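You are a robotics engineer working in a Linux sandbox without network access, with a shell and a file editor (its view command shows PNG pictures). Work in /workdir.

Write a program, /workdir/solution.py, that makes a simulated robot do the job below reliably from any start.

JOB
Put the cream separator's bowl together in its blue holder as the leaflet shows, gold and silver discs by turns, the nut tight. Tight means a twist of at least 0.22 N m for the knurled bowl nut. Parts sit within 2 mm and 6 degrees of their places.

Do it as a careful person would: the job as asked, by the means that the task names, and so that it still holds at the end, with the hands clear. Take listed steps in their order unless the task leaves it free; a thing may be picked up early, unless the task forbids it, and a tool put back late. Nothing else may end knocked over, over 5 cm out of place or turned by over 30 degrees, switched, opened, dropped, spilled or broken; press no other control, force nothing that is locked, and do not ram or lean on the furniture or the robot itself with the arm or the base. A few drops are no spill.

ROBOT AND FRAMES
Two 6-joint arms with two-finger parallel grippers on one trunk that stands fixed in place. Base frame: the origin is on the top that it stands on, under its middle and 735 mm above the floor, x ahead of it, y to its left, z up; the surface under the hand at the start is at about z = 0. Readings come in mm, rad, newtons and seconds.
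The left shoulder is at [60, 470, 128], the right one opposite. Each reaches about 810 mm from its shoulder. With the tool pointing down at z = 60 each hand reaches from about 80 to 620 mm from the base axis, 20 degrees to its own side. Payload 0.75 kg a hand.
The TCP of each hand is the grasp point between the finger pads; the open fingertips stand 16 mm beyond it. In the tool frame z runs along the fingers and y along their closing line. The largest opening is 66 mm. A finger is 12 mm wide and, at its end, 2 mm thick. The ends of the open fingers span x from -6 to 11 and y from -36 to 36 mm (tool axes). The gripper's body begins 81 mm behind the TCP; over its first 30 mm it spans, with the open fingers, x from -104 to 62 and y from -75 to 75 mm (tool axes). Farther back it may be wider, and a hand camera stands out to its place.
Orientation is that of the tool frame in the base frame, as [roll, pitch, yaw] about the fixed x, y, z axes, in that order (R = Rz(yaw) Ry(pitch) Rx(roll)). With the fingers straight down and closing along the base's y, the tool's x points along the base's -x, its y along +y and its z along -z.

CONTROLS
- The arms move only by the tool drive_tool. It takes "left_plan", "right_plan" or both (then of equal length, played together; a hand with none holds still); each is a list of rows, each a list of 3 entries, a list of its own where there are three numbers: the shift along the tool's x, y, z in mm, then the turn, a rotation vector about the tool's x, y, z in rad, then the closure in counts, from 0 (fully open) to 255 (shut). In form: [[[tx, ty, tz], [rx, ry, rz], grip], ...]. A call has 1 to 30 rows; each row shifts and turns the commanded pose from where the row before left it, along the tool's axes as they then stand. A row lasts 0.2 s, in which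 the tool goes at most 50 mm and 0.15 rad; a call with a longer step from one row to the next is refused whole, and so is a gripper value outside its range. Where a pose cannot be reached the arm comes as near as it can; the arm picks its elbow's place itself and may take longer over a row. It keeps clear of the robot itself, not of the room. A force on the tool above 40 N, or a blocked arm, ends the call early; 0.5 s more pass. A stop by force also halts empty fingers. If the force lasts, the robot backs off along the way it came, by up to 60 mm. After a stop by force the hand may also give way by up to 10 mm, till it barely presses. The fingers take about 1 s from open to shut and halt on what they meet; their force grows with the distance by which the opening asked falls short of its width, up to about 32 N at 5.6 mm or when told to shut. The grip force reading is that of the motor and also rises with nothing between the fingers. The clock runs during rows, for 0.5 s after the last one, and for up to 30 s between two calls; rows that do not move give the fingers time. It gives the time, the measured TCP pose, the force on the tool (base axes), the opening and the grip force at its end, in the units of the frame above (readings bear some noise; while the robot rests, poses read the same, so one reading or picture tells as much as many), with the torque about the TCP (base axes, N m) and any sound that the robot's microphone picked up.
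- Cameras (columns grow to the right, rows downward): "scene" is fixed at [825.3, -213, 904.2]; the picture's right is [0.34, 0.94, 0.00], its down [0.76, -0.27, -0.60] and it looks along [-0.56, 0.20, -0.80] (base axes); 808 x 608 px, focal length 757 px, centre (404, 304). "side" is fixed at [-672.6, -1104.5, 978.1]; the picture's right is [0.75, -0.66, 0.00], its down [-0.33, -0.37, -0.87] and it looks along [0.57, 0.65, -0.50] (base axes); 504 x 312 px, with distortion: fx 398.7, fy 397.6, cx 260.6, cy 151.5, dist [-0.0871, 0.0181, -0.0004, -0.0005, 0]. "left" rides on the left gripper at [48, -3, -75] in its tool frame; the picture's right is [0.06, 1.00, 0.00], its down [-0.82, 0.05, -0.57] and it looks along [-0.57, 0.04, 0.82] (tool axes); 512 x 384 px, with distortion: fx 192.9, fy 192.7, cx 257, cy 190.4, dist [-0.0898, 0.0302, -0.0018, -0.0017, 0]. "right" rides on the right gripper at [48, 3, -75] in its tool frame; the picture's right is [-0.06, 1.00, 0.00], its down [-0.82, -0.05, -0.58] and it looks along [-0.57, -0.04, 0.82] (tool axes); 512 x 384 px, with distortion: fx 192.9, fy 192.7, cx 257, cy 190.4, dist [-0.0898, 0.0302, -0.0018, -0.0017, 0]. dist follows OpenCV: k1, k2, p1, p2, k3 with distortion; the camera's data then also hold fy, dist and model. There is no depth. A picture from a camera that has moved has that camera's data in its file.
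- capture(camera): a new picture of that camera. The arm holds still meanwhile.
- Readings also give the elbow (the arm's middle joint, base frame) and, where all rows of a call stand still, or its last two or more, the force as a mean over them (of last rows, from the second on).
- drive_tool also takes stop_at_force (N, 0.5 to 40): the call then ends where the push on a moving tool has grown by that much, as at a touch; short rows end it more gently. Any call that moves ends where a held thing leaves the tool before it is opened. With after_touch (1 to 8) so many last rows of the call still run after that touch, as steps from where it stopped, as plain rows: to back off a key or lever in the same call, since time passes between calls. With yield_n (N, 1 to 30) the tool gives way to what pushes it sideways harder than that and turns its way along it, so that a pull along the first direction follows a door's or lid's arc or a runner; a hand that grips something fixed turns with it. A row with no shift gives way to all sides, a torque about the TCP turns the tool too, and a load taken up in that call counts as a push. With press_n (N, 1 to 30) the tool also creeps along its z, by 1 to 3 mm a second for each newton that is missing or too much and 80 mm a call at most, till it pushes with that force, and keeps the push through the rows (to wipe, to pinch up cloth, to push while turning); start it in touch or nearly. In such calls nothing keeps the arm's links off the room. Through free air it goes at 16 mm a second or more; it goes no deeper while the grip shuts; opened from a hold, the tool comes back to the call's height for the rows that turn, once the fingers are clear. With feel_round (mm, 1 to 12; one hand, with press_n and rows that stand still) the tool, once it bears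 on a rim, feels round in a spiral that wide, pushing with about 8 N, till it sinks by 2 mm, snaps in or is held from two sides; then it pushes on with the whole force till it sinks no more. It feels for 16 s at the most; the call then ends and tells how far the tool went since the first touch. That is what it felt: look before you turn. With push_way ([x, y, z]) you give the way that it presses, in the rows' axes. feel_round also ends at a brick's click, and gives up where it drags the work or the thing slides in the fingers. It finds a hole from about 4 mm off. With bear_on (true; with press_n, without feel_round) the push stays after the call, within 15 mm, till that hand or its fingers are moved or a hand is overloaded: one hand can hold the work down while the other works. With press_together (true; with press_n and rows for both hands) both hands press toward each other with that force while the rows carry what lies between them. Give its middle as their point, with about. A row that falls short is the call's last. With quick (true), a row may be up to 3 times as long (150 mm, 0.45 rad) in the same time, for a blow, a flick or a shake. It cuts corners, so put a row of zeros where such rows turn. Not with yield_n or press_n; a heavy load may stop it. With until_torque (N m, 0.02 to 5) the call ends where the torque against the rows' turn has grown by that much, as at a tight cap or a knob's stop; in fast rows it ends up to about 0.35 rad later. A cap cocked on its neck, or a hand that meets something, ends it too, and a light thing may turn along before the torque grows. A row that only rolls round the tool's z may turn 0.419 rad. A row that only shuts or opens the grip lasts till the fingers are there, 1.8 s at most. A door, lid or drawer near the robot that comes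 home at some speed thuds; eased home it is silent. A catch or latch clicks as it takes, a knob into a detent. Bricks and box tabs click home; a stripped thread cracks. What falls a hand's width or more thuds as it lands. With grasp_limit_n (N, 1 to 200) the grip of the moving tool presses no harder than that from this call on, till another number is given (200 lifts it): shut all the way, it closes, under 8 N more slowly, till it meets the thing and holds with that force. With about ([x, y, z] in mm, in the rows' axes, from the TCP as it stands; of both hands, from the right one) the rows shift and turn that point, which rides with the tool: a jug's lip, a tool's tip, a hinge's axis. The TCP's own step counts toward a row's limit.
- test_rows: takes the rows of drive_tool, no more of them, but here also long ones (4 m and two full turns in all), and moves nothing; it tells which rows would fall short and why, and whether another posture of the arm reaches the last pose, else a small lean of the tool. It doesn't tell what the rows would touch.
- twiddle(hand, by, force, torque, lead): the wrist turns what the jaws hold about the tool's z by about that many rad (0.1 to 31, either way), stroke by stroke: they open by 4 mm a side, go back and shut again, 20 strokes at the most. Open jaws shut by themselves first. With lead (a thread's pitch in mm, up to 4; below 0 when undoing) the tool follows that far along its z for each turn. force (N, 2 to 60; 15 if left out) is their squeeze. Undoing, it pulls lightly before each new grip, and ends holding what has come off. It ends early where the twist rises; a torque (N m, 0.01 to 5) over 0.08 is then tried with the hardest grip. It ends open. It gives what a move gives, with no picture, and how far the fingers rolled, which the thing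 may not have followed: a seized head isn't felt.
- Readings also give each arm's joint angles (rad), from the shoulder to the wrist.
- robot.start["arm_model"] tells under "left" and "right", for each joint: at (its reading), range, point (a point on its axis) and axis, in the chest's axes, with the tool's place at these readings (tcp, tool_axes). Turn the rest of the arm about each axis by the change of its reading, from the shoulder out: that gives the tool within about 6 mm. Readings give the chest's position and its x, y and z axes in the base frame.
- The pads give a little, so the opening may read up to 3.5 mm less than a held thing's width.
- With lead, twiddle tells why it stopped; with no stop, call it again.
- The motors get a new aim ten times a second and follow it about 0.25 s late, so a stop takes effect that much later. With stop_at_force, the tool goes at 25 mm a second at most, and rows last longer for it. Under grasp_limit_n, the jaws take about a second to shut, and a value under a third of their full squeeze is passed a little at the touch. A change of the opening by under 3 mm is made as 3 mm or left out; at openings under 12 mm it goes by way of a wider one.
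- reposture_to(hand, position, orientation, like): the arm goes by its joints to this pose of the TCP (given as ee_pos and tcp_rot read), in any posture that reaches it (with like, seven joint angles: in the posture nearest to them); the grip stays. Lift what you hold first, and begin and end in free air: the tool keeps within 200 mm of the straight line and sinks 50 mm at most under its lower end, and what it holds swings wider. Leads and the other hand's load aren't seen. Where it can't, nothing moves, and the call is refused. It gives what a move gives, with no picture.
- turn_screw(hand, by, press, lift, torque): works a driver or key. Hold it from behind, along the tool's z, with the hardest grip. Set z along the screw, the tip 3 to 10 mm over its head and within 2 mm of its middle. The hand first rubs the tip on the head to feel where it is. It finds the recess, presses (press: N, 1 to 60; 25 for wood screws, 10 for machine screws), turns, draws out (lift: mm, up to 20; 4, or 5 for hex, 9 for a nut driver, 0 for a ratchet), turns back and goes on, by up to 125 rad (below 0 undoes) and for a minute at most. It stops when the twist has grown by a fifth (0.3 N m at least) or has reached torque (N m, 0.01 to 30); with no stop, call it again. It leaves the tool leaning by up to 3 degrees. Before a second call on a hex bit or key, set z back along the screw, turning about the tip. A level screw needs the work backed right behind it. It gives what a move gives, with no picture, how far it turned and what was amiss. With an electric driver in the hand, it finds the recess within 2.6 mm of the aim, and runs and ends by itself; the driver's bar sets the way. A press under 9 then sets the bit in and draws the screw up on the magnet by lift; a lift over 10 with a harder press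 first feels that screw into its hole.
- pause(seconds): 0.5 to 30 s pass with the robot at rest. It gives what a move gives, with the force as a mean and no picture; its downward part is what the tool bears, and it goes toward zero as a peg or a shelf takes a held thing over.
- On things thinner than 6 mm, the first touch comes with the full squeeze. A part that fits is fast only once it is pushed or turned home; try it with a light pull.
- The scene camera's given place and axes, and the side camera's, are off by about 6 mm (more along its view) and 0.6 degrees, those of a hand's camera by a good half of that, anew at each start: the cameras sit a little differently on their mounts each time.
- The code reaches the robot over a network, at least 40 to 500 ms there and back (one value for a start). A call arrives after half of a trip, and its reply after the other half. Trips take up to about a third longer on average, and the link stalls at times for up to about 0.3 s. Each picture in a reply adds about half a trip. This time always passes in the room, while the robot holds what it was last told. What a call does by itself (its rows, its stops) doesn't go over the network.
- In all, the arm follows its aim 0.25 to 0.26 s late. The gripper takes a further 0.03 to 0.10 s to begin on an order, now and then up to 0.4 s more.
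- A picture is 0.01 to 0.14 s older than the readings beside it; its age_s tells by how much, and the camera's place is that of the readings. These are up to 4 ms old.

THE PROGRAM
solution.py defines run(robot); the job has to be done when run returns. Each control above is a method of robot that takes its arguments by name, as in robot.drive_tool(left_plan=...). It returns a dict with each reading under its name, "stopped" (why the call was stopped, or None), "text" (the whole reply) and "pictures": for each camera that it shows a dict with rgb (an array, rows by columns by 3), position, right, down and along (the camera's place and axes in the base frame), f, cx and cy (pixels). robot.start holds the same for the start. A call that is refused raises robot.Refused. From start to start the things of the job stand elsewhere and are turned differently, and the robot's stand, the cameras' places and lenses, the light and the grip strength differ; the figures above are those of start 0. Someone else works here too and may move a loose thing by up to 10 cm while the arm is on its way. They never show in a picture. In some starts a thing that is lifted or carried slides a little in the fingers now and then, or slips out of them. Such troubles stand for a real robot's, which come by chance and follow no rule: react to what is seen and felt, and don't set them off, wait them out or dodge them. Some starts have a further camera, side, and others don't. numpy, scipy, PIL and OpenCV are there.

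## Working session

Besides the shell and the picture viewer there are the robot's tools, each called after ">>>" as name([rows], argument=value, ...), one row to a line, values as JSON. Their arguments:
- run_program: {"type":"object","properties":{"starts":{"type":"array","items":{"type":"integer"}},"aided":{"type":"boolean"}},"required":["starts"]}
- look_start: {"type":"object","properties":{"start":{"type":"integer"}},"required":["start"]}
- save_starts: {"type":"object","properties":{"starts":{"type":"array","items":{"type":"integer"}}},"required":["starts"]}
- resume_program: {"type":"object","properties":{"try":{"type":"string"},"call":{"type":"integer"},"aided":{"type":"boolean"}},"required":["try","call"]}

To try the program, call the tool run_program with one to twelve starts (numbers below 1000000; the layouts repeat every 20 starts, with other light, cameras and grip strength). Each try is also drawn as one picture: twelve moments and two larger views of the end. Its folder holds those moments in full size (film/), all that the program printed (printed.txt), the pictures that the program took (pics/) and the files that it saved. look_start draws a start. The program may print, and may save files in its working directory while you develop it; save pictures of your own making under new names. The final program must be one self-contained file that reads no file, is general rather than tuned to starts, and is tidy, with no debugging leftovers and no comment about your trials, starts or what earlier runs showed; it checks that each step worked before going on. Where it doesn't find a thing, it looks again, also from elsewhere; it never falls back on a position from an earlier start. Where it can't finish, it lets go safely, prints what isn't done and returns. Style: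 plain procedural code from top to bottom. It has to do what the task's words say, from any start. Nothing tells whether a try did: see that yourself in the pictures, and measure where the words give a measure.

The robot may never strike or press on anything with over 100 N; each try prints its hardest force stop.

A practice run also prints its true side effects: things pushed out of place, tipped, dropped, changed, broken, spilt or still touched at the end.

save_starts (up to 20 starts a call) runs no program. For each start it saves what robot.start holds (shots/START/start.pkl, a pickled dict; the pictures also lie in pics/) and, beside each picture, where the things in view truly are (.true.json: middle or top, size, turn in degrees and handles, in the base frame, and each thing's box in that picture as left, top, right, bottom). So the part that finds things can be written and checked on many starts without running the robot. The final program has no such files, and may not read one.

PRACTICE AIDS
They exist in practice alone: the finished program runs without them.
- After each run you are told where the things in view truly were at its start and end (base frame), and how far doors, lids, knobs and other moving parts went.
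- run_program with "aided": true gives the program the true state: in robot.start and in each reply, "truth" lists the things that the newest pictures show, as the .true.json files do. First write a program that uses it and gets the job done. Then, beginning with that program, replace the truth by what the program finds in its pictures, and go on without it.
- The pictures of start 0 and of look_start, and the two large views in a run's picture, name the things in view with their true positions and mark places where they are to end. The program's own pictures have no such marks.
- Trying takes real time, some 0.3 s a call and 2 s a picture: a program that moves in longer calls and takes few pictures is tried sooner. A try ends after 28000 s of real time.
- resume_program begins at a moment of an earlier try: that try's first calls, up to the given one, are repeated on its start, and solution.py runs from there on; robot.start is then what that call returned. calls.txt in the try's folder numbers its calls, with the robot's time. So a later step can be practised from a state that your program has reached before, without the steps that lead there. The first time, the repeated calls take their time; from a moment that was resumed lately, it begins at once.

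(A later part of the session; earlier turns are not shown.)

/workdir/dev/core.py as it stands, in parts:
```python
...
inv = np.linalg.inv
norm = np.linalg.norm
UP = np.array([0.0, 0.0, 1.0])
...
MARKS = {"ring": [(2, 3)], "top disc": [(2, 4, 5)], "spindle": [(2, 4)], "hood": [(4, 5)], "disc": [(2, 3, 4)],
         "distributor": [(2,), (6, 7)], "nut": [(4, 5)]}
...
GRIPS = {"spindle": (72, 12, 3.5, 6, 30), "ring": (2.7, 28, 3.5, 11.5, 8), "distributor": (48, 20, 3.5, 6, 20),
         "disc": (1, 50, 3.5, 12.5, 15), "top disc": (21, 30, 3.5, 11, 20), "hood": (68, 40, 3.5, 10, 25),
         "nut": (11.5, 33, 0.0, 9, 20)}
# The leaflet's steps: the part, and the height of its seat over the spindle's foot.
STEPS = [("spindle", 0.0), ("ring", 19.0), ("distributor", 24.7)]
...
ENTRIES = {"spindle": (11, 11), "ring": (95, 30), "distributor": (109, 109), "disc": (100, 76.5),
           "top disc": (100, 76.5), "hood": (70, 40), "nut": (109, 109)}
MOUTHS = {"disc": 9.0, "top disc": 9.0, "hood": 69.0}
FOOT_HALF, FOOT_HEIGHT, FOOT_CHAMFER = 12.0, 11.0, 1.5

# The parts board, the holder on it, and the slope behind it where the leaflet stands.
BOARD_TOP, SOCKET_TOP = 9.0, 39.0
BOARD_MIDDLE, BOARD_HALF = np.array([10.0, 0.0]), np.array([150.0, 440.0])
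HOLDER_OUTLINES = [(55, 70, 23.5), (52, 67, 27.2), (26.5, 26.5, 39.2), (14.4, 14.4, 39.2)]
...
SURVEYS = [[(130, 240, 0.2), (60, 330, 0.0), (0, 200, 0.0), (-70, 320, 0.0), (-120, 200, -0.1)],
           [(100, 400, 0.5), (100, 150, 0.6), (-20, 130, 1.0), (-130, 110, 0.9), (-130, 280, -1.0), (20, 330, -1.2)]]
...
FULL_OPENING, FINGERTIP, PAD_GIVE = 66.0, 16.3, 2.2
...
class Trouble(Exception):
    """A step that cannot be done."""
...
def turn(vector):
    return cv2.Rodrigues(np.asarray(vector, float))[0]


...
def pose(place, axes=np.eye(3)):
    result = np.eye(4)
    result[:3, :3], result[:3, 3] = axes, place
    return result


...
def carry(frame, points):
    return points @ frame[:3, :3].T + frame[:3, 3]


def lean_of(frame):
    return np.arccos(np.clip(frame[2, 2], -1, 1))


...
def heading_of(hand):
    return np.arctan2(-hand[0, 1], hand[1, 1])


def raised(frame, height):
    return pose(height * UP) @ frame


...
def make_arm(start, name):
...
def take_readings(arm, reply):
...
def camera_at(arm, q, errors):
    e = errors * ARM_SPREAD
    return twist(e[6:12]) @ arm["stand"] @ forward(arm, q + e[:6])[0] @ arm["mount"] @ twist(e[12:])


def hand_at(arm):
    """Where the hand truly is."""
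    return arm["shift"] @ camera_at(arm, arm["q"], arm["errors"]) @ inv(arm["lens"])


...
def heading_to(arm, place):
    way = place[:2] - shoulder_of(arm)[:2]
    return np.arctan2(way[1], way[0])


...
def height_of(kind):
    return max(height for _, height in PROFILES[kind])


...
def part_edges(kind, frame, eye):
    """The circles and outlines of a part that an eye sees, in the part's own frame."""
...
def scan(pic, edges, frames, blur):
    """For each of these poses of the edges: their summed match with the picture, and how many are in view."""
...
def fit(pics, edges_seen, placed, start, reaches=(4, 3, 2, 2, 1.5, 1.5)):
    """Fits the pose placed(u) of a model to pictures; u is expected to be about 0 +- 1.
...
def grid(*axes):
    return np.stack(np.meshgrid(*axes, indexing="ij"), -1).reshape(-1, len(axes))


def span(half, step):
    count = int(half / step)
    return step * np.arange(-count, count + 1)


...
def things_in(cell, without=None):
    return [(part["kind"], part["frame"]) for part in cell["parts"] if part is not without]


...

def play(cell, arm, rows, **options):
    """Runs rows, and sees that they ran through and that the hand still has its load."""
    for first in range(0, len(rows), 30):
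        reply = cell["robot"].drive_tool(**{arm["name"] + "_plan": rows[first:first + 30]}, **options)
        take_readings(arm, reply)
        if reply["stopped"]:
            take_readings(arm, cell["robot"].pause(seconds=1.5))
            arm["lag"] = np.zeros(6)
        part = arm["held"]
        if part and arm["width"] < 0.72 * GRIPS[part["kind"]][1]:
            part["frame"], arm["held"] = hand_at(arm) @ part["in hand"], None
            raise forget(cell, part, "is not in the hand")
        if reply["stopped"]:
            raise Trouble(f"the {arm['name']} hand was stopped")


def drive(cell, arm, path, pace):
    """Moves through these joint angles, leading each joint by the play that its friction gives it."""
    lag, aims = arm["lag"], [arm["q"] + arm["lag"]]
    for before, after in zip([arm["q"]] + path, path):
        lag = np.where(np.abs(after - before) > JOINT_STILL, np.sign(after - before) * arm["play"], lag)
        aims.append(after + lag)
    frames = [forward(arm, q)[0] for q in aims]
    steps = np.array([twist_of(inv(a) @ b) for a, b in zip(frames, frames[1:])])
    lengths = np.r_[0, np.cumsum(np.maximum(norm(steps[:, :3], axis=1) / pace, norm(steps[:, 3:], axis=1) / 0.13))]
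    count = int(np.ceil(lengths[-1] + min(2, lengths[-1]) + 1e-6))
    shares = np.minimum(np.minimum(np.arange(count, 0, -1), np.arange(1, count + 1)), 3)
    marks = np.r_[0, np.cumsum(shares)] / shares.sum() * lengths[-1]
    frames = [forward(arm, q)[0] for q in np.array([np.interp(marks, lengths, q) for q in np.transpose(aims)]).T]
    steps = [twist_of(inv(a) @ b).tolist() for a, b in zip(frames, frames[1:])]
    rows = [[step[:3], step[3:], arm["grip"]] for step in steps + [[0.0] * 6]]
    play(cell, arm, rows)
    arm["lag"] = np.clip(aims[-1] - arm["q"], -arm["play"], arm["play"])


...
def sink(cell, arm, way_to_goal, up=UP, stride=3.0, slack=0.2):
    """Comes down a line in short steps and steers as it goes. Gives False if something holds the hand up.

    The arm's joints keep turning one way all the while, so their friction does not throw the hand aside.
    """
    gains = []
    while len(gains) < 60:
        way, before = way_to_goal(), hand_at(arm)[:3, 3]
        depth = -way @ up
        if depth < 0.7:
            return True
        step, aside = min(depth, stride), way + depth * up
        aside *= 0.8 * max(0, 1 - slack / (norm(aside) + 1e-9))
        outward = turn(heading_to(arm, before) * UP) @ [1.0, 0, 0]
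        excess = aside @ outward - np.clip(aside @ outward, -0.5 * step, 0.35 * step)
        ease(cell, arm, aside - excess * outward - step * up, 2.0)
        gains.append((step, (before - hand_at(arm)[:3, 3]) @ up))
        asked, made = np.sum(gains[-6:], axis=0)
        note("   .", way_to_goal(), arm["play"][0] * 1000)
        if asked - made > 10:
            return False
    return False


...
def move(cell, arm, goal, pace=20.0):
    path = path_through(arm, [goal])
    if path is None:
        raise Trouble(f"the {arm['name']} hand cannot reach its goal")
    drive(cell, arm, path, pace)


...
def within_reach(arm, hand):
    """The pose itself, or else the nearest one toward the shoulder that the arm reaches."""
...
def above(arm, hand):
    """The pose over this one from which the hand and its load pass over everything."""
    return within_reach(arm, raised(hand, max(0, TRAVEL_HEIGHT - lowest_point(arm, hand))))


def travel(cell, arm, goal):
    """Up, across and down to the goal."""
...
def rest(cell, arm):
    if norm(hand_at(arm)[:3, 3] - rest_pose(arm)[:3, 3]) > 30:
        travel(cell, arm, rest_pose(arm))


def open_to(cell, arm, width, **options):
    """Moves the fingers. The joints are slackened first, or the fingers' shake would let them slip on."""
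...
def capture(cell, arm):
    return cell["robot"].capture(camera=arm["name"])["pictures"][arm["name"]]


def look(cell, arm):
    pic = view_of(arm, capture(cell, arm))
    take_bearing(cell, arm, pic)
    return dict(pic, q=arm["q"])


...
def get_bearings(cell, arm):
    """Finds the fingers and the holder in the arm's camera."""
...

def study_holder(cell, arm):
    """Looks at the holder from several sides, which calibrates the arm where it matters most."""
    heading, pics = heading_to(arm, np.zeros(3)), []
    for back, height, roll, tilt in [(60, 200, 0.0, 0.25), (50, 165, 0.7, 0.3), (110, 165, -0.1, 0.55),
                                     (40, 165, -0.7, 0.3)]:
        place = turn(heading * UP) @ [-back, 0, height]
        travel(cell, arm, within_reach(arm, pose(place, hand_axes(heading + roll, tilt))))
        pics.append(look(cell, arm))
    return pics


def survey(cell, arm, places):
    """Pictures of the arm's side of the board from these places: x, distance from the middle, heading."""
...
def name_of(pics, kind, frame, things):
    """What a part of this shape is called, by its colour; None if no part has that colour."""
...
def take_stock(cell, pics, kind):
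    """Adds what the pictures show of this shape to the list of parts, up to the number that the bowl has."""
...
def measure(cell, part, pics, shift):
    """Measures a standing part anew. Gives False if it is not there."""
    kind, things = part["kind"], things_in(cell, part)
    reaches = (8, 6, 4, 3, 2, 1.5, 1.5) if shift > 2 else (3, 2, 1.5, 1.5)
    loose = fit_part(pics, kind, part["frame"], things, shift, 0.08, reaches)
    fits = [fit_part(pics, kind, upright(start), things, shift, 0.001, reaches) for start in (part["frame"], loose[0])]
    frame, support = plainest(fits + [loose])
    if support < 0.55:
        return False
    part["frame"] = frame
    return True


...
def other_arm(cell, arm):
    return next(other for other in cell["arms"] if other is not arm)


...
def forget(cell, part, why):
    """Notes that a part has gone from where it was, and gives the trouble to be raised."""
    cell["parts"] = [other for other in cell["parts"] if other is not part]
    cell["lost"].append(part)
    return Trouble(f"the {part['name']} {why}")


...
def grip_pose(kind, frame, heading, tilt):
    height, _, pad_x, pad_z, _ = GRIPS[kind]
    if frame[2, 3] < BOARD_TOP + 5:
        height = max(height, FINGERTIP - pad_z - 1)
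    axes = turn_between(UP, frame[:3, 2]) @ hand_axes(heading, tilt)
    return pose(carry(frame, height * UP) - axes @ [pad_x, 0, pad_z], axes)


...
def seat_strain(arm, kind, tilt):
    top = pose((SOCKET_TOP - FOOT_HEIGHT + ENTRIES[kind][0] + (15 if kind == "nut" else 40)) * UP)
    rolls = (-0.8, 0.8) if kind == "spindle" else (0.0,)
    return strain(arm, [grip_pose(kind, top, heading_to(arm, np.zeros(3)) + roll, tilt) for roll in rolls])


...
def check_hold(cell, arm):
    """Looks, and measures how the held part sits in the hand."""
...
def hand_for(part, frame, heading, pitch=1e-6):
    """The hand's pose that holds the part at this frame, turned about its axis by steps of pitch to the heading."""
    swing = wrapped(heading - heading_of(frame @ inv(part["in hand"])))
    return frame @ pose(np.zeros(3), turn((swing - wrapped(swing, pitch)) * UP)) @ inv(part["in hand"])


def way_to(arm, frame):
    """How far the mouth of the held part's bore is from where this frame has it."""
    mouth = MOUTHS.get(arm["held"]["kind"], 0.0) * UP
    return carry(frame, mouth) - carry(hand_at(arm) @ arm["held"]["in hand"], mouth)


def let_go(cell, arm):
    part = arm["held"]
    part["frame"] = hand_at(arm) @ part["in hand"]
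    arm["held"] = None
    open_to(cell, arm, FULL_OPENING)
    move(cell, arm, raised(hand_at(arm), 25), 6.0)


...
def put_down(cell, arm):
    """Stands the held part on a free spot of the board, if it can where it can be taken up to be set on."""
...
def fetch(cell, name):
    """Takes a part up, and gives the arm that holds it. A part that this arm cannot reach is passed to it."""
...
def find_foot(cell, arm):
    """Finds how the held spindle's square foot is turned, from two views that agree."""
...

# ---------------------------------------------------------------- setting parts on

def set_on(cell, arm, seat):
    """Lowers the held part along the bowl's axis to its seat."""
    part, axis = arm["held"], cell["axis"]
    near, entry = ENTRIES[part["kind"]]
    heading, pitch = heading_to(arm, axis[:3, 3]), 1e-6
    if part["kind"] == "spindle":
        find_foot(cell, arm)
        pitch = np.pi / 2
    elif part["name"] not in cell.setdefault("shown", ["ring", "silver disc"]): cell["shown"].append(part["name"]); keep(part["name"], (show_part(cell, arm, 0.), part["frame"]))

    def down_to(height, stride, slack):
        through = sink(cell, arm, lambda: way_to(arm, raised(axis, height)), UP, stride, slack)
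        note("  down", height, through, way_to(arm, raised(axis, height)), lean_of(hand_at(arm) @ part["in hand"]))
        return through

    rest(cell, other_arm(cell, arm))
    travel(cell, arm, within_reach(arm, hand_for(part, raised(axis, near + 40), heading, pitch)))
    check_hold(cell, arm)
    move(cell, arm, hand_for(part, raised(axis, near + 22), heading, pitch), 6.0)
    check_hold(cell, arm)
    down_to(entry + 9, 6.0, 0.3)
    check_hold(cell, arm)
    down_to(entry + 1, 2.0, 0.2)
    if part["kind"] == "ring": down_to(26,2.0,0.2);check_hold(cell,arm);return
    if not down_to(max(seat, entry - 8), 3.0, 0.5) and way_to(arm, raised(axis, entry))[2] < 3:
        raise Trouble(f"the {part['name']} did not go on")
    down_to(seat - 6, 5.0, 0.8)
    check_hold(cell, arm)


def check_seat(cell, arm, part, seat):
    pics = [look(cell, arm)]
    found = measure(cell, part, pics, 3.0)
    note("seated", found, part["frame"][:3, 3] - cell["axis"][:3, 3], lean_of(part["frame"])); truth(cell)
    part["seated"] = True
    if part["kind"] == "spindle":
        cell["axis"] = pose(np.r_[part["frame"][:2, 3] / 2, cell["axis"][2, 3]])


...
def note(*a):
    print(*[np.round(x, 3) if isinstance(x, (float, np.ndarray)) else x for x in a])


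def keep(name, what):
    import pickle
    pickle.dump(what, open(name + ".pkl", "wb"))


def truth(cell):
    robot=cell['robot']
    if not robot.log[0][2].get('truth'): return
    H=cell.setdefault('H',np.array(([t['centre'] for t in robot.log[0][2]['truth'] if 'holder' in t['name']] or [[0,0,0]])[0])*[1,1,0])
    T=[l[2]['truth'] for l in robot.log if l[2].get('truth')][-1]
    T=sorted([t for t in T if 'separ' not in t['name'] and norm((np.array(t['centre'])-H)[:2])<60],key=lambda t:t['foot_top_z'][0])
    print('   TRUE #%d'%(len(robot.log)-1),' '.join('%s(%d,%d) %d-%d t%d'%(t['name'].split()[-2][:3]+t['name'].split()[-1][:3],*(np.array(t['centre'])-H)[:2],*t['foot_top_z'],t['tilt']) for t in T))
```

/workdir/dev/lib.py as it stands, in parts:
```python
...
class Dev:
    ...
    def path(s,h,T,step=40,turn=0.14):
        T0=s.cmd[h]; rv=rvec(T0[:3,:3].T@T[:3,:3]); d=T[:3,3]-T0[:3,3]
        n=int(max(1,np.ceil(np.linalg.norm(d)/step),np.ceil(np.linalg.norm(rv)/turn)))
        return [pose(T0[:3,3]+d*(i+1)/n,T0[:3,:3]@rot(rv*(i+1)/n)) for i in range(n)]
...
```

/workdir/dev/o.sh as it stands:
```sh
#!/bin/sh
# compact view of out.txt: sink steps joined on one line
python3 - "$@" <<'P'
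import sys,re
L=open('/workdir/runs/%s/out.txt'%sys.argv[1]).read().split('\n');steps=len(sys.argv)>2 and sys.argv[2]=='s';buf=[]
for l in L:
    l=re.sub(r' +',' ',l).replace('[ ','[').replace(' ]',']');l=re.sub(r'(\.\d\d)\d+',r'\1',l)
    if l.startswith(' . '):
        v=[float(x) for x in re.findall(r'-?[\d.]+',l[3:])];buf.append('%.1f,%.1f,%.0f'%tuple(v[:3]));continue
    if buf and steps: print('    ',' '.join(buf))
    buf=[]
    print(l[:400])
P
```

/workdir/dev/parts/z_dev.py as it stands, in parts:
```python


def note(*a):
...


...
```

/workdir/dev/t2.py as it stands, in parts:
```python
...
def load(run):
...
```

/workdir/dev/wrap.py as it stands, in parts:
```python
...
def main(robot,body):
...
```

```bash
cd /workdir; sh dev/o.sh 020_start0
```

```text
0 #2 [1.17 -0.85 153.47] q6 -0.00 w 33.3 None None None [335.0, 15.0, 145.0] 65.0 0 [136.0, 153.0]
turn #4 [-1.68 -1.17 152.58] q6 -1.34 w 33.4 [-1.7, 1.7, -0.7] [-0.02, 0.07, 0.14] None [335.0, 15.0, 145.0] -11.0 0 [136.0, 153.0]
turn #6 [-1.44 -0.9 152.2] q6 -2.69 w 33.3 [-3.1, 3.8, -2.1] [-0.15, 0.03, 0.13] None [335.0, 13.0, 144.0] -88.0 1 [136.0, 153.0]
open #8 [-1.62 -1.27 152.32] q6 -2.69 w 48.4 [-0.2, 1.5, -1.7] [-0.04, -0.1, 0.03] None [335.0, 15.0, 144.0] -88.0 0 [136.0, 153.0]
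back #11 [-2.57 -1.42 151.16] q6 2.68 w 48.4 [0.8, -0.1, -0.2] [-0.05, -0.06, -0.07] None [335.0, 15.0, 144.0] -88.0 0 [136.0, 153.0]
shut #13 [-1.14 -1.37 151.19] q6 2.68 w 32.8 [1.1, -0.3, -0.3] [-0.09, -0.12, 0.02] None [334.0, 15.0, 144.0] -88.0 1 [136.0, 153.0]
turn #15 [-2.04 0.07 151.26] q6 0.00 w 32.8 [-6.6, 10.2, -0.7] [-0.15, 0.04, 0.12] None [334.0, 13.0, 144.0] 117.0 1 [135.0, 153.0]
turn #17 [-1.82 -0.92 149.85] q6 -2.69 w 32.6 [-3.2, 5.9, 0.4] [-0.05, 0.06, 0.08] None [332.0, 15.0, 143.0] -39.0 2 [134.0, 153.0]
open #19 [-2. -0.49 150.] q6 -2.69 w 47.6 [-1.7, 2.8, -0.5] [-0.02, -0.1, 0.04] None [335.0, 15.0, 143.0] -39.0 0 [134.0, 151.0]
back #22 [-2.6 -0.48 148.64] q6 2.68 w 47.6 [-3.4, 6.1, -2.6] [-0.11, 0.01, -0.1] None [335.0, 15.0, 143.0] -39.0 0 [134.0, 151.0]
shut #24 [-1.67 -0.1 149.] q6 2.68 w 32.2 [3.2, -6.1, 2.2] [0.22, 0.11, -0.03] None [334.0, 15.0, 143.0] -39.0 1 [134.0, 152.0]
turn #26 [-2.23 0.32 149.06] q6 0.00 w 32.2 [0.6, 1.0, 0.5] [0.16, 0.19, 0.14] None [333.0, 14.0, 142.0] 168.0 1 [133.0, 151.0]
turn #28 [-1.24 -0.63 147.72] q6 -2.69 w 32.2 [5.7, -7.1, 2.3] [0.15, 0.14, 0.11] None [334.0, 14.0, 141.0] 13.0 1 [133.0, 150.0]
open #30 [-1.45 -1.05 147.83] q6 -2.69 w 48.2 [3.0, -3.4, 0.4] [0.12, 0.02, 0.08] None [335.0, 15.0, 141.0] 13.0 0 [133.0, 150.0]
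back #33 [-2.4 -2.4 150.79] q6 2.68 w 48.2 [4.0, -5.3, 1.8] [0.07, 0.06, -0.1] None [335.0, 15.0, 141.0] 13.0 0 [133.0, 150.0]
shut #35 [-1.96 -2.18 150.75] q6 2.69 w 32.5 [0.2, -0.1, 0.1] [-0.06, -0.07, 0.0] None [334.0, 15.0, 141.0] 13.0 1 [133.0, 150.0]
turn #37 [-1.77 0.24 151.02] q6 0.00 w 32.2 [-2.7, 6.0, 1.0] [0.12, 0.2, 0.1] None [334.0, 12.0, 141.0] -139.0 1 [132.0, 150.0]
turn #39 [-1. -0.92 149.62] q6 -2.69 w 32.2 [1.5, -2.3, 0.6] [0.05, 0.17, 0.11] None [332.0, 16.0, 141.0] 68.0 2 [132.0, 150.0]
open #41 [-0.88 -0.81 149.88] q6 -2.70 w 48.2 [-3.3, 3.1, -1.7] [-0.09, 0.03, 0.07] None [335.0, 15.0, 140.0] 69.0 0 [131.0, 148.0]
back #44 [-2.54 -2.04 151.08] q6 2.68 w 48.2 [2.5, -2.8, 1.5] [0.06, 0.07, -0.06] None [335.0, 15.0, 140.0] 69.0 0 [131.0, 148.0]
shut #46 [-1.28 -1.67 150.36] q6 2.68 w 32.9 [-1.9, 2.5, 0.6] [-0.18, -0.11, -0.06] None [334.0, 15.0, 140.0] 69.0 1 [131.0, 149.0]
turn #48 [-1.73 0.37 150.5] q6 0.00 w 32.6 [-3.1, 5.4, 0.5] [0.1, 0.18, 0.1] None [335.0, 12.0, 140.0] -84.0 1 [131.0, 149.0]
turn #50 [-0.93 -1.16 149.38] q6 -2.69 w 32.4 [5.4, -7.9, 2.8] [0.17, 0.12, 0.11] None [332.0, 16.0, 139.0] 124.0 2 [130.0, 149.0]
open #52 [-1.01 -0.89 149.37] q6 -2.69 w 47.5 [-2.7, 3.3, -1.0] [-0.02, -0.1, 0.03] None [335.0, 15.0, 138.0] 125.0 0 [130.0, 147.0]
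back #55 [-2.82 -0.69 150.23] q6 2.68 w 47.5 [-2.7, 5.2, -2.7] [0.0, -0.02, -0.09] None [335.0, 15.0, 138.0] 125.0 0 [130.0, 147.0]
shut #57 [-1.87 -0.79 150.76] q6 2.69 w 33.1 [-1.5, 2.4, -0.3] [-0.05, 0.1, -0.05] None [334.0, 15.0, 139.0] 125.0 1 [130.0, 147.0]
turn #59 [-1.37 -0.76 150.46] q6 0.0 w 33.1 [5.9, -10.1, 5.8] [0.14, 0.24, 0.14] None [334.0, 13.0, 138.0] -30.0 1 [129.0, 147.0]
turn #61 [-1.85 -0.29 149.12] q6 -2.7 w 33.1 [2.4, -2.7, 0.1] [0.22, 0.14, 0.11] None [333.0, 15.0, 137.0] 175.0 1 [128.0, 146.0]
open #63 [-1.77 -1.03 149.19] q6 -2.70 w 48.1 [2.4, -6.3, 1.3] [0.1, -0.02, 0.09] None [335.0, 15.0, 137.0] 175.0 0 [128.0, 145.0]
back #66 [-2.04 -1.55 150.42] q6 2.68 w 48.1 [1.6, -2.0, 0.8] [0.05, 0.04, -0.09] None [335.0, 15.0, 137.0] 175.0 0 [128.0, 145.0]
shut #68 [-1.73 -1. 150.43] q6 2.69 w 32.2 [1.3, -1.4, 1.5] [0.08, 0.26, -0.06] None [334.0, 15.0, 137.0] 175.0 1 [128.0, 146.0]
turn #70 [-2.02 0.05 150.38] q6 0.00 w 32.2 [-1.5, 2.2, -0.1] [-0.12, 0.24, 0.12] None [334.0, 13.0, 137.0] 19.0 1 [128.0, 145.0]
turn #72 [-2.72 0.39 149.47] q6 -2.7 w 32.2 [-8.1, 13.3, -0.3] [0.04, -0.01, 0.14] None [332.0, 16.0, 136.0] -136.0 2 [127.0, 146.0]
open #74 [-2.84 0.61 149.48] q6 -2.7 w 48.2 [-1.9, 4.0, -1.6] [-0.03, -0.12, 0.07] None [335.0, 14.0, 135.0] -135.0 0 [127.0, 144.0]
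back #77 [-1.88 -1.29 150.22] q6 2.69 w 48.2 [3.8, -7.1, 1.9] [0.01, 0.07, -0.1] None [335.0, 14.0, 135.0] -135.0 0 [127.0, 144.0]
shut #79 [-1.97 -1.39 150.13] q6 2.69 w 32.5 [0.5, 0.8, 0.4] [-0.16, -0.12, -0.05] None [334.0, 14.0, 136.0] -135.0 1 [127.0, 144.0]
#79 STOPPED stopped in row 12 (left hand): the torque grew by the amount asked; the commanded pose is now the measured one
turn #81 [-2.49 0.47 149.52] q6 1.22 w 32.2 [-0.4, 2.2, -0.4] [-0.04, -0.04, -0.11] stopped in row 12 (left hand): the torque grew by the amount asked; the commanded pose is now the measured one [335.0, 15.0, 135.0] 149.0 0 [126.0, 144.0]
```

```bash
cd /workdir; tail -5 runs/020_start0/calls.txt; cat > dev/nut3.py <<'P'
import sys; sys.path.insert(0,'/workdir/dev')
import wrap,pickle
from core import *
def body(robot):
    N='left'
    def show(tag,r,pic=False):
        t={}
        if pic:
            c=robot.capture(camera=N);t=[t for t in c['truth'] if 'nut' in t['name']][0];s=[t for t in c['truth'] if 'spindle' in t['name']][0]
        print(tag,r[N+'_joint angles'][6],r[N+'_ee_pos'],r[N+'_moment'],r[N+'_width'],r[N+'_finger_force'],r['stopped'] and r['stopped'][:40],(t['yaw'],s['yaw'],t['foot_top_z']) if t else '')
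    def roll(angle,step,**o):
        n=int(np.ceil(abs(angle)/step));return robot.drive_tool(**{N+'_plan':[[[0,0,0],[0,0,angle/n],255]]*n},**o)
    show('t',roll(0.8,0.1),True)
    for k in range(26): show('t',roll(0.06,0.03),k%2)
    show('p',robot.pause(seconds=2),True)
    for k in range(6): show('b',roll(-0.04,0.02),k%2)
    return 'ok'
def run(robot): wrap.main(robot,body)
P
cp dev/nut3.py solution.py
```

```text
803 1227.1 s capture
804 1228.6 s drive_tool
805 1228.7 s capture
806 1233.9 s drive_tool
807 1234.0 s capture
```

>>> resume_program(try="020_start0", call=805, aided=true)

```text
start 0: the program ran to its end; ended at 1270 s after 52 calls; force stops 0; side effects: skim nut is still touched; picture: runs/021_start0/film.png
truly, at the start (base frame, mm): bowl spindle middle [464.0, -147.0, 64.0], turned 66.0 degrees; sealing ring middle [415.0, -260.0, 22.0], turned -90.0 degrees; milk distributor middle [353.0, -391.0, 39.0], turned -34.0 degrees; pipped disc middle [340.0, 270.0, 32.0], turned -90.0 degrees; plain disc middle [250.0, 185.0, 32.0], turned -90.0 degrees; pipped disc middle [250.0, 355.0, 32.0], turned -90.0 degrees; plain disc middle [340.0, 185.0, 32.0], turned -90.0 degrees; pipped disc middle [430.0, 270.0, 32.0], turned -90.0 degrees; plain disc middle [340.0, 355.0, 32.0], turned -90.0 degrees; pipped disc middle [430.0, 185.0, 32.0], turned -90.0 degrees; plain disc middle [250.0, 270.0, 32.0], turned -90.0 degrees; necked top disc middle [430.0, 355.0, 39.0], turned -90.0 degrees; bowl hood middle [261.0, -390.0, 46.0], turned 38.0 degrees; knurled bowl nut middle [285.0, -295.0, 18.0], turned -90.0 degrees; separator bowl holder middle [335.0, 15.0, 24.0], turned -90.0 degrees; separator parts board middle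 [345.0, 15.0, 20.0], turned -90.0 degrees
truly, at the end (base frame, mm): bowl spindle middle [340.0, 7.0, 87.0], turned 90.0 degrees; sealing ring middle [338.0, 12.0, 54.0], turned -124.0 degrees; bowl hood middle [341.0, 6.0, 93.0], turned 69.0 degrees; knurled bowl nut middle [345.0, 1.0, 139.0], turned 136.0 degrees; separator bowl holder middle [335.0, 14.0, 24.0], turned -90.0 degrees; separator parts board middle [345.0, 15.0, 20.0], turned -90.0 degrees; separator bowl leaflet middle [620.0, 15.0, 133.0], turned -90.0 degrees
ok calls 53 cpu 0
```

```bash
cd /workdir; sh dev/o.sh 021_start0
```

```text
t 1.90 [332.6, 18.8, 150.1] [-0.17, 0.01, 0.19] 32.2 31.7 None (-179.0, 88.0, [127.0, 144.0])
t 1.84 [332.5, 18.9, 150.2] [0.21, 0.1, 0.21] 32.2 31.9 None 
t 1.78 [332.7, 18.6, 150.0] [-0.09, 0.1, 0.15] 32.2 32.0 None (176.0, 88.0, [127.0, 144.0])
t 1.72 [332.8, 18.9, 150.1] [0.24, 0.1, 0.31] 32.2 32.0 None 
t 1.67 [332.8, 18.9, 150.0] [0.17, 0.3, 0.27] 32.2 32.0 None (170.0, 87.0, [126.0, 144.0])
t 1.61 [333.0, 19.0, 150.0] [0.11, 0.25, 0.32] 32.2 32.1 None 
t 1.55 [333.0, 19.1, 149.9] [0.17, 0.29, 0.33] 32.2 31.2 None (164.0, 87.0, [126.0, 144.0])
t 1.49 [333.1, 19.1, 149.9] [0.2, 0.29, 0.31] 32.2 31.9 None 
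t 1.43 [333.4, 19.3, 149.7] [0.08, 0.24, 0.34] 32.2 32.0 None (158.0, 87.0, [126.0, 144.0])
t 1.37 [333.5, 19.4, 149.6] [0.16, 0.24, 0.36] 32.2 32.6 None 
t 1.31 [333.6, 19.4, 149.5] [-0.07, 0.11, 0.4] 32.2 32.0 None (153.0, 87.0, [126.0, 143.0])
t 1.25 [333.7, 19.8, 149.6] [-0.11, 0.1, 0.41] 32.2 31.6 None 
t 1.19 [333.5, 19.8, 149.9] [-0.08, 0.04, 0.48] 32.2 32.1 None (147.0, 87.0, [126.0, 144.0])
t 1.13 [333.8, 19.8, 149.8] [-0.1, 0.03, 0.43] 32.2 31.8 None 
t 1.07 [334.0, 19.8, 149.9] [0.31, 0.22, 0.51] 32.2 32.1 None (142.0, 87.0, [126.0, 143.0])
t 1.02 [334.4, 19.7, 149.9] [0.32, 0.24, 0.57] 32.2 32.3 None 
t 0.96 [334.5, 19.7, 149.8] [0.33, 0.12, 0.6] 32.2 32.1 None (136.0, 87.0, [126.0, 143.0])
t 0.90 [334.3, 19.8, 149.8] [0.39, 0.18, 0.59] 32.4 32.2 None 
t 0.83 [333.4, 20.2, 149.7] [0.3, 0.06, 0.55] 32.6 31.7 None (134.0, 87.0, [126.0, 143.0])
t 0.75 [332.5, 20.3, 149.7] [0.14, -0.06, 0.2] 32.4 32.2 None 
t 0.70 [332.2, 20.4, 150.0] [0.17, 0.05, 0.27] 32.0 31.4 None (134.0, 87.0, [126.0, 144.0])
t 0.64 [331.8, 20.4, 150.3] [0.19, 0.04, 0.31] 31.6 32.0 None 
t 0.58 [331.7, 20.5, 150.5] [0.38, 0.1, 0.45] 31.5 31.9 None (134.0, 87.0, [127.0, 145.0])
t 0.53 [331.5, 20.5, 150.7] [0.28, 0.09, 0.49] 31.5 32.0 None 
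t 0.45 [331.2, 20.1, 151.3] [0.22, 0.13, 0.01] 29.6 31.8 None (136.0, 90.0, [127.0, 146.0])
#39 STOPPED stopped in row 2 (left hand): the held thing left the tool; the commanded pose is now the measured one
t 0.4 [329.9, 18.7, 155.1] [-0.1, -0.01, -0.02] 0.0 24.7 stopped in row 2 (left hand): the held t 
t 0.34 [329.8, 18.7, 155.1] [-0.03, 0.05, 0.08] 0.0 24.6 None (136.0, 89.0, [127.0, 151.0])
p 0.34 [329.8, 18.7, 155.1] [-0.01, 0.06, 0.09] 0.0 24.9 None (136.0, 89.0, [127.0, 151.0])
b 0.38 [329.7, 18.5, 155.2] [-0.02, -0.09, -0.08] 0.0 25.0 None 
b 0.41 [329.2, 18.7, 154.9] [0.0, -0.09, -0.06] 0.0 24.8 None (136.0, 90.0, [127.0, 150.0])
b 0.45 [329.6, 18.2, 155.0] [0.07, 0.1, -0.09] 0.0 24.8 None 
b 0.49 [329.4, 18.5, 155.0] [-0.02, 0.08, -0.08] 0.0 24.2 None (136.0, 90.0, [127.0, 150.0])
b 0.53 [329.0, 19.0, 155.1] [-0.04, -0.06, -0.08] 0.0 24.8 None 
b 0.58 [329.2, 19.0, 155.2] [0.08, 0.1, -0.08] 0.0 24.6 None (136.0, 90.0, [127.0, 150.0])
```

```bash
cd /workdir
sh dev/o.sh 016_start0 s | grep -v shake | sed -n '/===== 3/,/===== 6/p' | grep -v TRUE
```

```text
===== 3 gold disc # 196
pick gold disc left -0.58 0.16 [95.03 170.33 26.] 0.0
     0.0,-0.0,-13 -0.6,0.8,-10 -0.4,0.6,-7 1.0,-0.2,-1 0.6,-1.7,1
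 at [0.58 -1.71 0.8]
     -0.1,1.6,-27 -0.1,0.7,-21 0.1,0.6,-16 -0.4,0.6,-12 -0.1,-0.3,-6 0.3,-0.6,0
 down 85.5 True [0.31 -0.55 0.32] 0.00
     -0.8,-1.0,-7 -1.0,-0.6,-6 0.1,0.6,-5 0.5,0.5,-3 -1.4,-0.4,-3 0.9,0.4,-0
 down 77.5 True [0.91 0.36 -0.24] 0.01
     1.1,0.5,-7 0.8,0.4,-5 0.8,-0.7,-2 0.5,-0.8,-1 0.3,-0.6,-1 -0.6,0.3,-1 -1.2,0.5,-1
 down 68.5 True [-1.18 0.54 -0.51] 0.02
     -1.0,0.3,-42 -0.7,-0.1,-37 -0.8,-0.1,-32 -0.9,0.1,-26 -1.2,0.6,-22 -0.4,-0.7,-17 -0.4,-0.6,-13 -1.0,-0.1,-9 -1.4,0.4,-8 -1.6,1.2,-7
 down 22.0 False [-1.6 1.17 -7.17] 0.04
hold gold disc 0.91 [-0.6 0.01 -1.14 -0. 0.04 0.] 49.0
seated True [0.73 -0.1 30.34] 0.0
===== 4 silver disc # 253
pick silver disc left -0.78 0.16 [5.04 170.19 25.83] 0.0
     -0.0,-1.1,-20 -0.5,-0.5,-15 -0.6,0.2,-12 0.2,-0.2,-8 -0.1,0.4,-5 0.4,0.5,-1 -0.7,-0.8,0
 at [-0.68 -0.77 0.34]
hold silver disc 0.95 [-1.52 -0.02 -0.68 -0. -0. 0.] 47.6
     -0.1,2.4,-33 0.9,0.6,-23 0.5,0.8,-19 0.1,-0.5,-11 -0.6,0.6,-9 -0.2,-0.3,-3 -0.3,0.0,-1 -0.4,0.3,-0
 down 85.5 True [-0.44 0.35 -0.18] 0.01
     -0.7,0.7,-8 -0.7,0.4,-8 -0.4,0.2,-5 -0.6,-0.0,-3 -0.6,-0.0,-2 -0.2,-1.0,1
 down 77.5 True [-0.18 -1.01 1.22] 0.01
     -0.9,-0.1,-7 -0.7,0.1,-6 -0.8,-0.3,-2 -0.7,-0.3,-2 -0.5,0.3,-1 -0.6,-0.0,-0
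 down 68.5 True [-0.57 -0.03 -0.13] 0.02
     -1.2,1.4,-40 -1.8,2.2,-39 -1.9,2.6,-38 -1.9,2.4,-37
 down 25.0 False [-1.85 2.42 -37.16] 0.07
hold silver disc 0.80 [2.72 -0.02 -2.07 -0.01 -0.25 -0.] 47.6
seated False [1.73 -2.99 64.24] 0.31
===== 5 gold disc # 300
pick gold disc left -0.58 0.16 [4.93 255.34 25.41] 0.0
     -0.7,-0.5,-18 0.1,0.7,-14 -0.6,0.8,-11 0.6,-0.2,-6 -0.2,0.5,-2 0.2,-0.1,-0
 at [0.18 -0.09 -0.37]
     -0.2,0.1,-20 0.2,0.4,-15 0.8,-0.5,-8 0.5,0.4,-4 0.4,0.9,-3 0.5,0.7,-1 1.0,-0.1,2
 down 85.5 True [1.02 -0.1 1.88] 0.00
     1.0,0.8,-5 0.8,0.9,-4 0.3,-0.1,-2 -0.5,-0.6,-1
 down 77.5 True [-0.46 -0.56 -0.7] 0.00
     -1.0,-0.1,-9 -0.8,-0.8,-5 -1.1,-0.1,-5 -1.1,0.1,-3 -1.1,0.2,-1 -0.4,-0.8,2
 down 68.5 True [-0.43 -0.78 2.08] 0.00
     -0.7,-0.1,-36 -0.3,-0.9,-29 0.3,-0.3,-26 0.4,0.0,-21 0.2,0.7,-15 0.0,0.8,-12 -0.7,1.7,-12 -0.8,1.8,-12
 down 28.0 False [-0.84 1.8 -11.66] 0.02
hold gold disc 0.0 [-0.22 -0.01 -0.05 0. 0. -0.] 49.1
seated True [-0.72 0.5 39.57] 0.0
===== 6 silver disc # 347
```

```bash
cd /workdir; python3 - <<'P'
p='dev/parts/g_fit.py';s=open(p).read()
a=s.index('# ---------------------------------------------------------------- setting parts on')
s=s[:a]+'''# ---------------------------------------------------------------- setting parts on

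def lower(cell, arm, height, stride, slack):
    """Lowers the held part along the bowl's axis, and gives the height that it has come to."""
    goal = raised(cell["axis"], height)
    sink(cell, arm, lambda: way_to(arm, goal), UP, stride, slack)
    note("  down", height, way_to(arm, goal), lean_of(hand_at(arm) @ arm["held"]["in hand"]))
    return height - way_to(arm, goal)[2]


def line_up(cell, arm, roll, pitch=1e-6):
    """Brings the held part upright onto the bowl's axis, to just over the place where it meets its fit."""
    part, axis = arm["held"], cell["axis"]
    near, entry = ENTRIES[part["kind"]]
    heading = heading_to(arm, axis[:3, 3]) + roll
    rest(cell, other_arm(cell, arm))
    travel(cell, arm, within_reach(arm, hand_for(part, raised(axis, near + 40), heading, pitch)))
    check_hold(cell, arm)
    move(cell, arm, hand_for(part, raised(axis, near + 20), heading, pitch), 6.0)
    check_hold(cell, arm)
    lower(cell, arm, entry + 9, 6.0, 0.3)
    check_hold(cell, arm)
    if lean_of(part["frame"]) > (0.12 if part["kind"] == "ring" else 0.05):
        raise Trouble(f"the {part['name']} has slid in the fingers")
    lower(cell, arm, entry + 1, 2.0, 0.2)


def set_on(cell, arm, seat):
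    """Lowers the held part to its seat. The ring is let go where the fingertips come near the flange."""
    part = arm["held"]
    kind, entry = part["kind"], ENTRIES[part["kind"]][1]
    if kind == "spindle":
        find_foot(cell, arm)
    line_up(cell, arm, 0.0, np.pi / 2 if kind == "spindle" else 1e-6)
    lowest = seat + (4.0 if kind == "ring" else 0.5)
    if lower(cell, arm, max(lowest, entry - 8), 3.0, 0.5) > entry - 3:
        raise Trouble(f"the {part['name']} did not go on")
    lower(cell, arm, lowest, 5.0, 0.8)


def sits_at(cell, part, pics, height):
    """Whether the pictures show this part, by shape and colour, upright on the axis at this height."""
    place = raised(cell["axis"], height)
    part["frame"] = place
    found = measure(cell, part, pics, 3.0)
    miss = carry(part["frame"], GRIPS[part["kind"]][0] * UP) - carry(place, GRIPS[part["kind"]][0] * UP)
    name = name_of(pics, part["kind"], part["frame"], things_in(cell, part))
    note("sits", found, name, miss, lean_of(part["frame"]), part.get("support"))
    return found and name == part["name"] and norm(miss[:2]) < 3 and abs(miss[2]) < 2 and lean_of(part["frame"]) < 0.07


def find_on_axis(cell, part, pics, lowest):
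    """Looks for a part that has stuck on its way down."""
    kind, pivot = part["kind"], pose(MOUTHS.get(part["kind"], 0.0) * UP)
    leans = [pivot @ pose(np.zeros(3), turn(lean)) @ inv(pivot) for lean in grid(span(0.4, 0.08), span(0.4, 0.08), [0])]
    tries = []
    for height in np.arange(lowest, ENTRIES[kind][0] + 12, 2.5):
        place = raised(cell["axis"], height)
        scans = [scan(pic, part_edges(kind, place, pic["pose"][:3, 3]), place @ leans, 1.5) for pic in pics]
        totals, counts = np.sum(scans, axis=0)
        scores = totals / (counts + 20)
        tries.append((scores.max(), place @ leans[scores.argmax()]))
    for _, frame in sorted(tries, key=lambda one: -one[0])[:4]:
        part["frame"] = frame
        if measure(cell, part, pics, 3.0) and name_of(pics, kind, part["frame"], things_in(cell, part)) == part["name"]:
            return True
    return False


def check_seat(cell, arm, part, height):
    """Sees that a part sits where it belongs, from more sides if the first picture leaves a doubt."""
    if not sits_at(cell, part, [look(cell, arm)], height):
        pics = study_holder(cell, arm, max(0, height + height_of(part["kind"]) - 70))
        if not sits_at(cell, part, pics, height):
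            if find_on_axis(cell, part, pics, height):
                raise Trouble(f"the {part['name']} is not on its seat")
            raise forget(cell, part, "is not on the bowl")
    if part["kind"] == "spindle":
        cell["axis"] = pose(np.r_[part["frame"][:2, 3] / 2, cell["axis"][2, 3]])
    part["frame"], part["seated"] = raised(cell["axis"], height), True
    truth(cell)


# ---------------------------------------------------------------- the nut

def roll(cell, arm, angle, step, **options):
    """Turns the hand about its fingers, clockwise from above. Gives the last reply."""
    count = int(np.ceil(angle / step))
    return play(cell, arm, [[[0, 0, 0], [0, 0, angle / count], arm["grip"]]] * count, **options)


def start_nut(cell, arm):
    """Sets the held nut on the spindle's tip and turns it onto the thread."""
    if abs(arm["held"]["in hand"][2, 2]) < np.cos(0.07) or norm(carry(arm["held"]["in hand"], 11 * UP)[:2]) > 3.5:
        put_down(cell, arm)
        raise Trouble("the nut sat askew in the fingers")
    line_up(cell, arm, STROKE / 2)
    if lower(cell, arm, THREAD_START - 5, 2.0, 0.5) > THREAD_START + 3:
        raise Trouble("the nut did not go on")
    roll(cell, arm, STROKE, 0.18, until_torque=SNUG_TWIST)


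def grip_nut(cell, arm, nut, seat):
    """Winds the wrist back and takes hold of the nut on its thread. Gives the wrist's own friction."""
    place = raised(cell["axis"], seat)
    goal = grip_pose("nut", place, heading_to(arm, place[:3, 3]) + STROKE / 2, 0.0)
    move(cell, arm, raised(goal, 18), 8.0)
    friction = np.mean([roll(cell, arm, 0.06, 0.03)[arm["name"] + "_moment"][2] for _ in range(2)])
    if not measure(cell, nut, [look(cell, arm)], 3.0) or norm(nut["frame"][:2, 3] - place[:2, 3]) > 4:
        raise Trouble("the nut was not seen on its thread")
    goal[:2, 3] = (goal[:2, 3] + nut["frame"][:2, 3]) / 2 + NUT_OFFSET * turn(heading_of(goal) * UP)[:2, 0]
    sink(cell, arm, lambda: goal[:3, 3] - hand_at(arm)[:3, 3], UP, 4.0)
    open_to(cell, arm, 0.0, grasp_limit_n=200)
    note("nut", nut["frame"][:3, 3] - place[:3, 3], goal[:3, 3] - hand_at(arm)[:3, 3], arm["width"], friction)
    if abs(arm["width"] - GRIPS["nut"][1]) > 3:
        raise Trouble("the fingers missed the nut")
    return friction


def pull_tight(cell, arm, friction):
    """Turns the snug nut on in small steps, and gives the twist that it has taken."""
    twists, width = [0.0], arm["width"]
    while len(twists) < 16:
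        twists.append(roll(cell, arm, 0.06, 0.03)[arm["name"] + "_moment"][2] - friction)
        slipping = twists[-1] < max(twists) - 0.15 or abs(arm["width"] - width) > 1
        if slipping or np.mean(twists[-2:]) > AIMED_TWIST:
            break
    note("twists", np.array(twists), cell["robot"].log[-1][2][arm["name"] + "_finger_force"])
    return np.convolve(twists, [0.5, 0.5]).max()


def tighten(cell, nut, seat):
    """Runs the nut down stroke by stroke and pulls it tight."""
    arm = min(cell["arms"], key=lambda arm: seat_strain(arm, "nut", 0.0))
    snug = False
    for _ in range(20):
        try:
            friction, twist_taken = grip_nut(cell, arm, nut, seat), 0.0
            down = abs(nut["frame"][2, 3] - cell["axis"][2, 3] - seat) < 2
            if snug and down:
                twist_taken, snug = pull_tight(cell, arm, friction), False
            else:
                snug = bool(roll(cell, arm, STROKE - 0.12, 0.18, until_torque=SNUG_TWIST)["stopped"])
        except Trouble as trouble:
            print(f"Trying again: {trouble}.")
            twist_taken = 0.0
        open_to(cell, arm, FULL_OPENING)
        if twist_taken > TIGHT_TWIST + 0.05:
            move(cell, arm, raised(hand_at(arm), 25), 6.0)
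            check_seat(cell, arm, nut, seat)
            return twist_taken
    raise Trouble("the nut did not come tight")


# ---------------------------------------------------------------- the job

def add_part(cell, name, seat):
    """One step of the leaflet, tried again where something goes amiss. Gives the part."""
    for _ in range(6):
        try:
            arm = next((arm for arm in cell["arms"] if arm["held"]), None) or fetch(cell, name)
            part = arm["held"]
            if name == "nut":
                start_nut(cell, arm)
            else:
                set_on(cell, arm, seat)
            let_go(cell, arm)
            check_seat(cell, arm, part, THREAD_START - 1.5 if name == "nut" else seat)
            return part
        except Trouble as trouble:
            print(f"Trying again: {trouble}.")
        for arm in cell["arms"]:
            if arm["grip"] and not arm["held"]:
                open_to(cell, arm, FULL_OPENING)
    raise Trouble(f"the {name} could not be set on")


def get_ready(cell):
    """Calibrates both arms and finds the parts."""
    for arm in cell["arms"]:
        get_bearings(cell, arm)
    sides = []
    for arm in cell["arms"]:
        rest(cell, other_arm(cell, arm))
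        pics = study_holder(cell, arm, 0.0) + survey(cell, arm, SURVEYS[0])
        sides.append([dict(pic, pose=camera_at(arm, pic["q"], arm["errors"])) for pic in pics])
    for kind in MARKS:
        for pics in sides if "disc" in kind else sides[::-1]:
            take_stock(cell, pics, kind)
    note([(p['name'],p['frame'][:3,3].round().tolist(),round(float(p['support']),2)) for p in cell['parts'] if p['support']<.8], len(cell["parts"]))


def stand_clear(cell):
    """Puts down whatever a hand still holds, and takes both hands away."""
    for arm in sorted(cell["arms"], key=lambda arm: norm(hand_at(arm)[:2, 3])):
        try:
            if arm["held"]:
                put_down(cell, arm)
            if arm["grip"]:
                open_to(cell, arm, FULL_OPENING)
            if arm["sights"]:
                rest(cell, arm)
        except (Trouble, cell["robot"].Refused) as trouble:
            print(f"The {arm['name']} hand is not clear: {trouble}.")


def run(robot):
    cell = {"robot": robot, "arms": [make_arm(robot.start, name) for name in ("left", "right")],
            "axis": pose((SOCKET_TOP - FOOT_HEIGHT) * UP), "parts": [], "lost": []}
    to_do = [f"set the {name} on" for name, _ in STEPS] + ["tighten the nut"]
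    try:
        get_ready(cell)
        for name, seat in STEPS:
            checkpoint(cell, name)
            part = add_part(cell, name, seat)
            to_do.pop(0)
        checkpoint(cell, "tighten")
        print(f"The bowl is together, and its nut has taken {tighten(cell, part, seat):.2f} N m.")
    except (Trouble, robot.Refused) as trouble:
        print(f"Stopped: {trouble}. Not done: {', '.join(to_do)}.")
    stand_clear(cell)
'''
open(p,'w').write(s)

p='dev/parts/a_head.py';s=open(p).read()
s=s.replace('''FOOT_HALF, FOOT_HEIGHT, FOOT_CHAMFER = 12.0, 11.0, 1.5
''','''FOOT_HALF, FOOT_HEIGHT, FOOT_CHAMFER = 12.0, 11.0, 1.5
# The nut: where it meets its thread, the wrist's stroke, and the twists in N m.
THREAD_START, STROKE, NUT_OFFSET = 108.5, 5.3, 1.0
SNUG_TWIST, TIGHT_TWIST, AIMED_TWIST = 0.14, 0.22, 0.34
''')
s=s.replace('"nut": (11.5, 33, 0.0, 9, 20)}','"nut": (11.5, 33, 0.0, 8.5, 25)}')
open(p,'w').write(s)

p='dev/parts/c_motion.py';s=open(p).read()
a=s.index('def play(');b=s.index('def drive(')
s=s[:a]+'''def play(cell, arm, rows, **options):
    """Runs rows, and sees that they ran as meant and that the hand still has its load. Gives the last reply."""
    for first in range(0, len(rows), 30):
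        reply = cell["robot"].drive_tool(**{arm["name"] + "_plan": rows[first:first + 30]}, **options)
        take_readings(arm, reply)
        if reply["stopped"]:
            take_readings(arm, cell["robot"].pause(seconds=1.5))
            arm["lag"] = np.zeros(6)
        part = arm["held"]
        if part and arm["width"] < 0.72 * GRIPS[part["kind"]][1]:
            part["frame"], arm["held"] = hand_at(arm) @ part["in hand"], None
            raise forget(cell, part, "is not in the hand")
        if reply["stopped"] and not ("until_torque" in options and "torque" in reply["stopped"]):
            raise Trouble(f"the {arm['name']} hand was stopped")
    return reply


'''+s[b:]
s=s.replace('''    """Comes down a line in short steps and steers as it goes. Gives False if something holds the hand up.
''','''    """Comes down a line in short steps and steers as it goes, till it is there or something holds the hand up.
''')
s=s.replace('''        if depth < 0.7:
            return True
''','''        if depth < 0.7:
            return
''')
s=s.replace('''        if asked - made > 10:
            return False
    return False
''','''        if asked - made > 10 or (len(gains) > 5 and made < 0.5):
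            return
''')
open(p,'w').write(s)

p='dev/parts/d_look.py';s=open(p).read()
s=s.replace('def study_holder(cell, arm):','def study_holder(cell, arm, lift):').replace('[-back, 0, height]','[-back, 0, height + lift]')
open(p,'w').write(s)
p='dev/parts/e_find.py';s=open(p).read()
s=s.replace('''    if support < 0.55:
        return False
    part["frame"] = frame''','''    part["support"] = support
    if support < 0.55:
        return False
    part["frame"] = frame''')
open(p,'w').write(s)
p='dev/parts/z_dev.py';s=open(p).read()
s+='''

def checkpoint(cell, name):
    n=len(cell['robot'].log)-1;k=cell['k']=cell.get('k',-1)+1
    keep('cell%d'%k,({a:b for a,b in cell.items() if a!='robot'},n));print('=====',k,name,'#',n)
'''
open(p,'w').write(s)
P
cat > dev/full.py <<'P'
import sys; sys.path.insert(0,'/workdir/dev')
import wrap,core
def run(robot): wrap.main(robot,core.run)
P
cat > dev/res.py <<'P'
"""python3 dev/res.py RUN K : writes solution.py that resumes RUN before step K; prints the call number"""
import sys,pickle
run,k=sys.argv[1],int(sys.argv[2])
sys.path.insert(0,'/workdir/dev')
cell,n=pickle.load(open(f'/workdir/runs/{run}/cell{k}.pkl','rb'))
n+=cell.get('n0',0)
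open('/workdir/solution.py','w').write(f'''import sys; sys.path.insert(0,'/workdir/dev')
import wrap,pickle
from core import *
def body(robot):
    cell,n=pickle.load(open('/workdir/runs/{run}/cell{k}.pkl','rb'));cell['robot']=robot;cell['k']={k}-1;cell['n0']={n}
    for j,p in enumerate([p for p in cell['parts'] if p['seated']]):
        if p['kind']!='nut': p['frame']=raised(cell['axis'],min([s for m,s in STEPS if m==p['name']],key=lambda s:abs(s+28-p['frame'][2,3])))
    part=[p for p in cell['parts'] if p['name']=='nut'];part=part and part[0];seat=STEPS[-1][1]
    try:
        for name,seat in STEPS[{k}:{sys.argv[3] if len(sys.argv)>3 else 99}]:
            checkpoint(cell,name);part=add_part(cell,name,seat)
        if {len(sys.argv)<=3}: checkpoint(cell,'tighten');print('TIGHT',tighten(cell,part,seat))
    except Trouble as t: print('Stopped',t)
    stand_clear(cell)
def run(robot): wrap.main(robot,body)
''')
print(run,n)
P
sh dev/build.sh; python3 dev/res.py 016_start0 13
```

```text
016_start0 668
```

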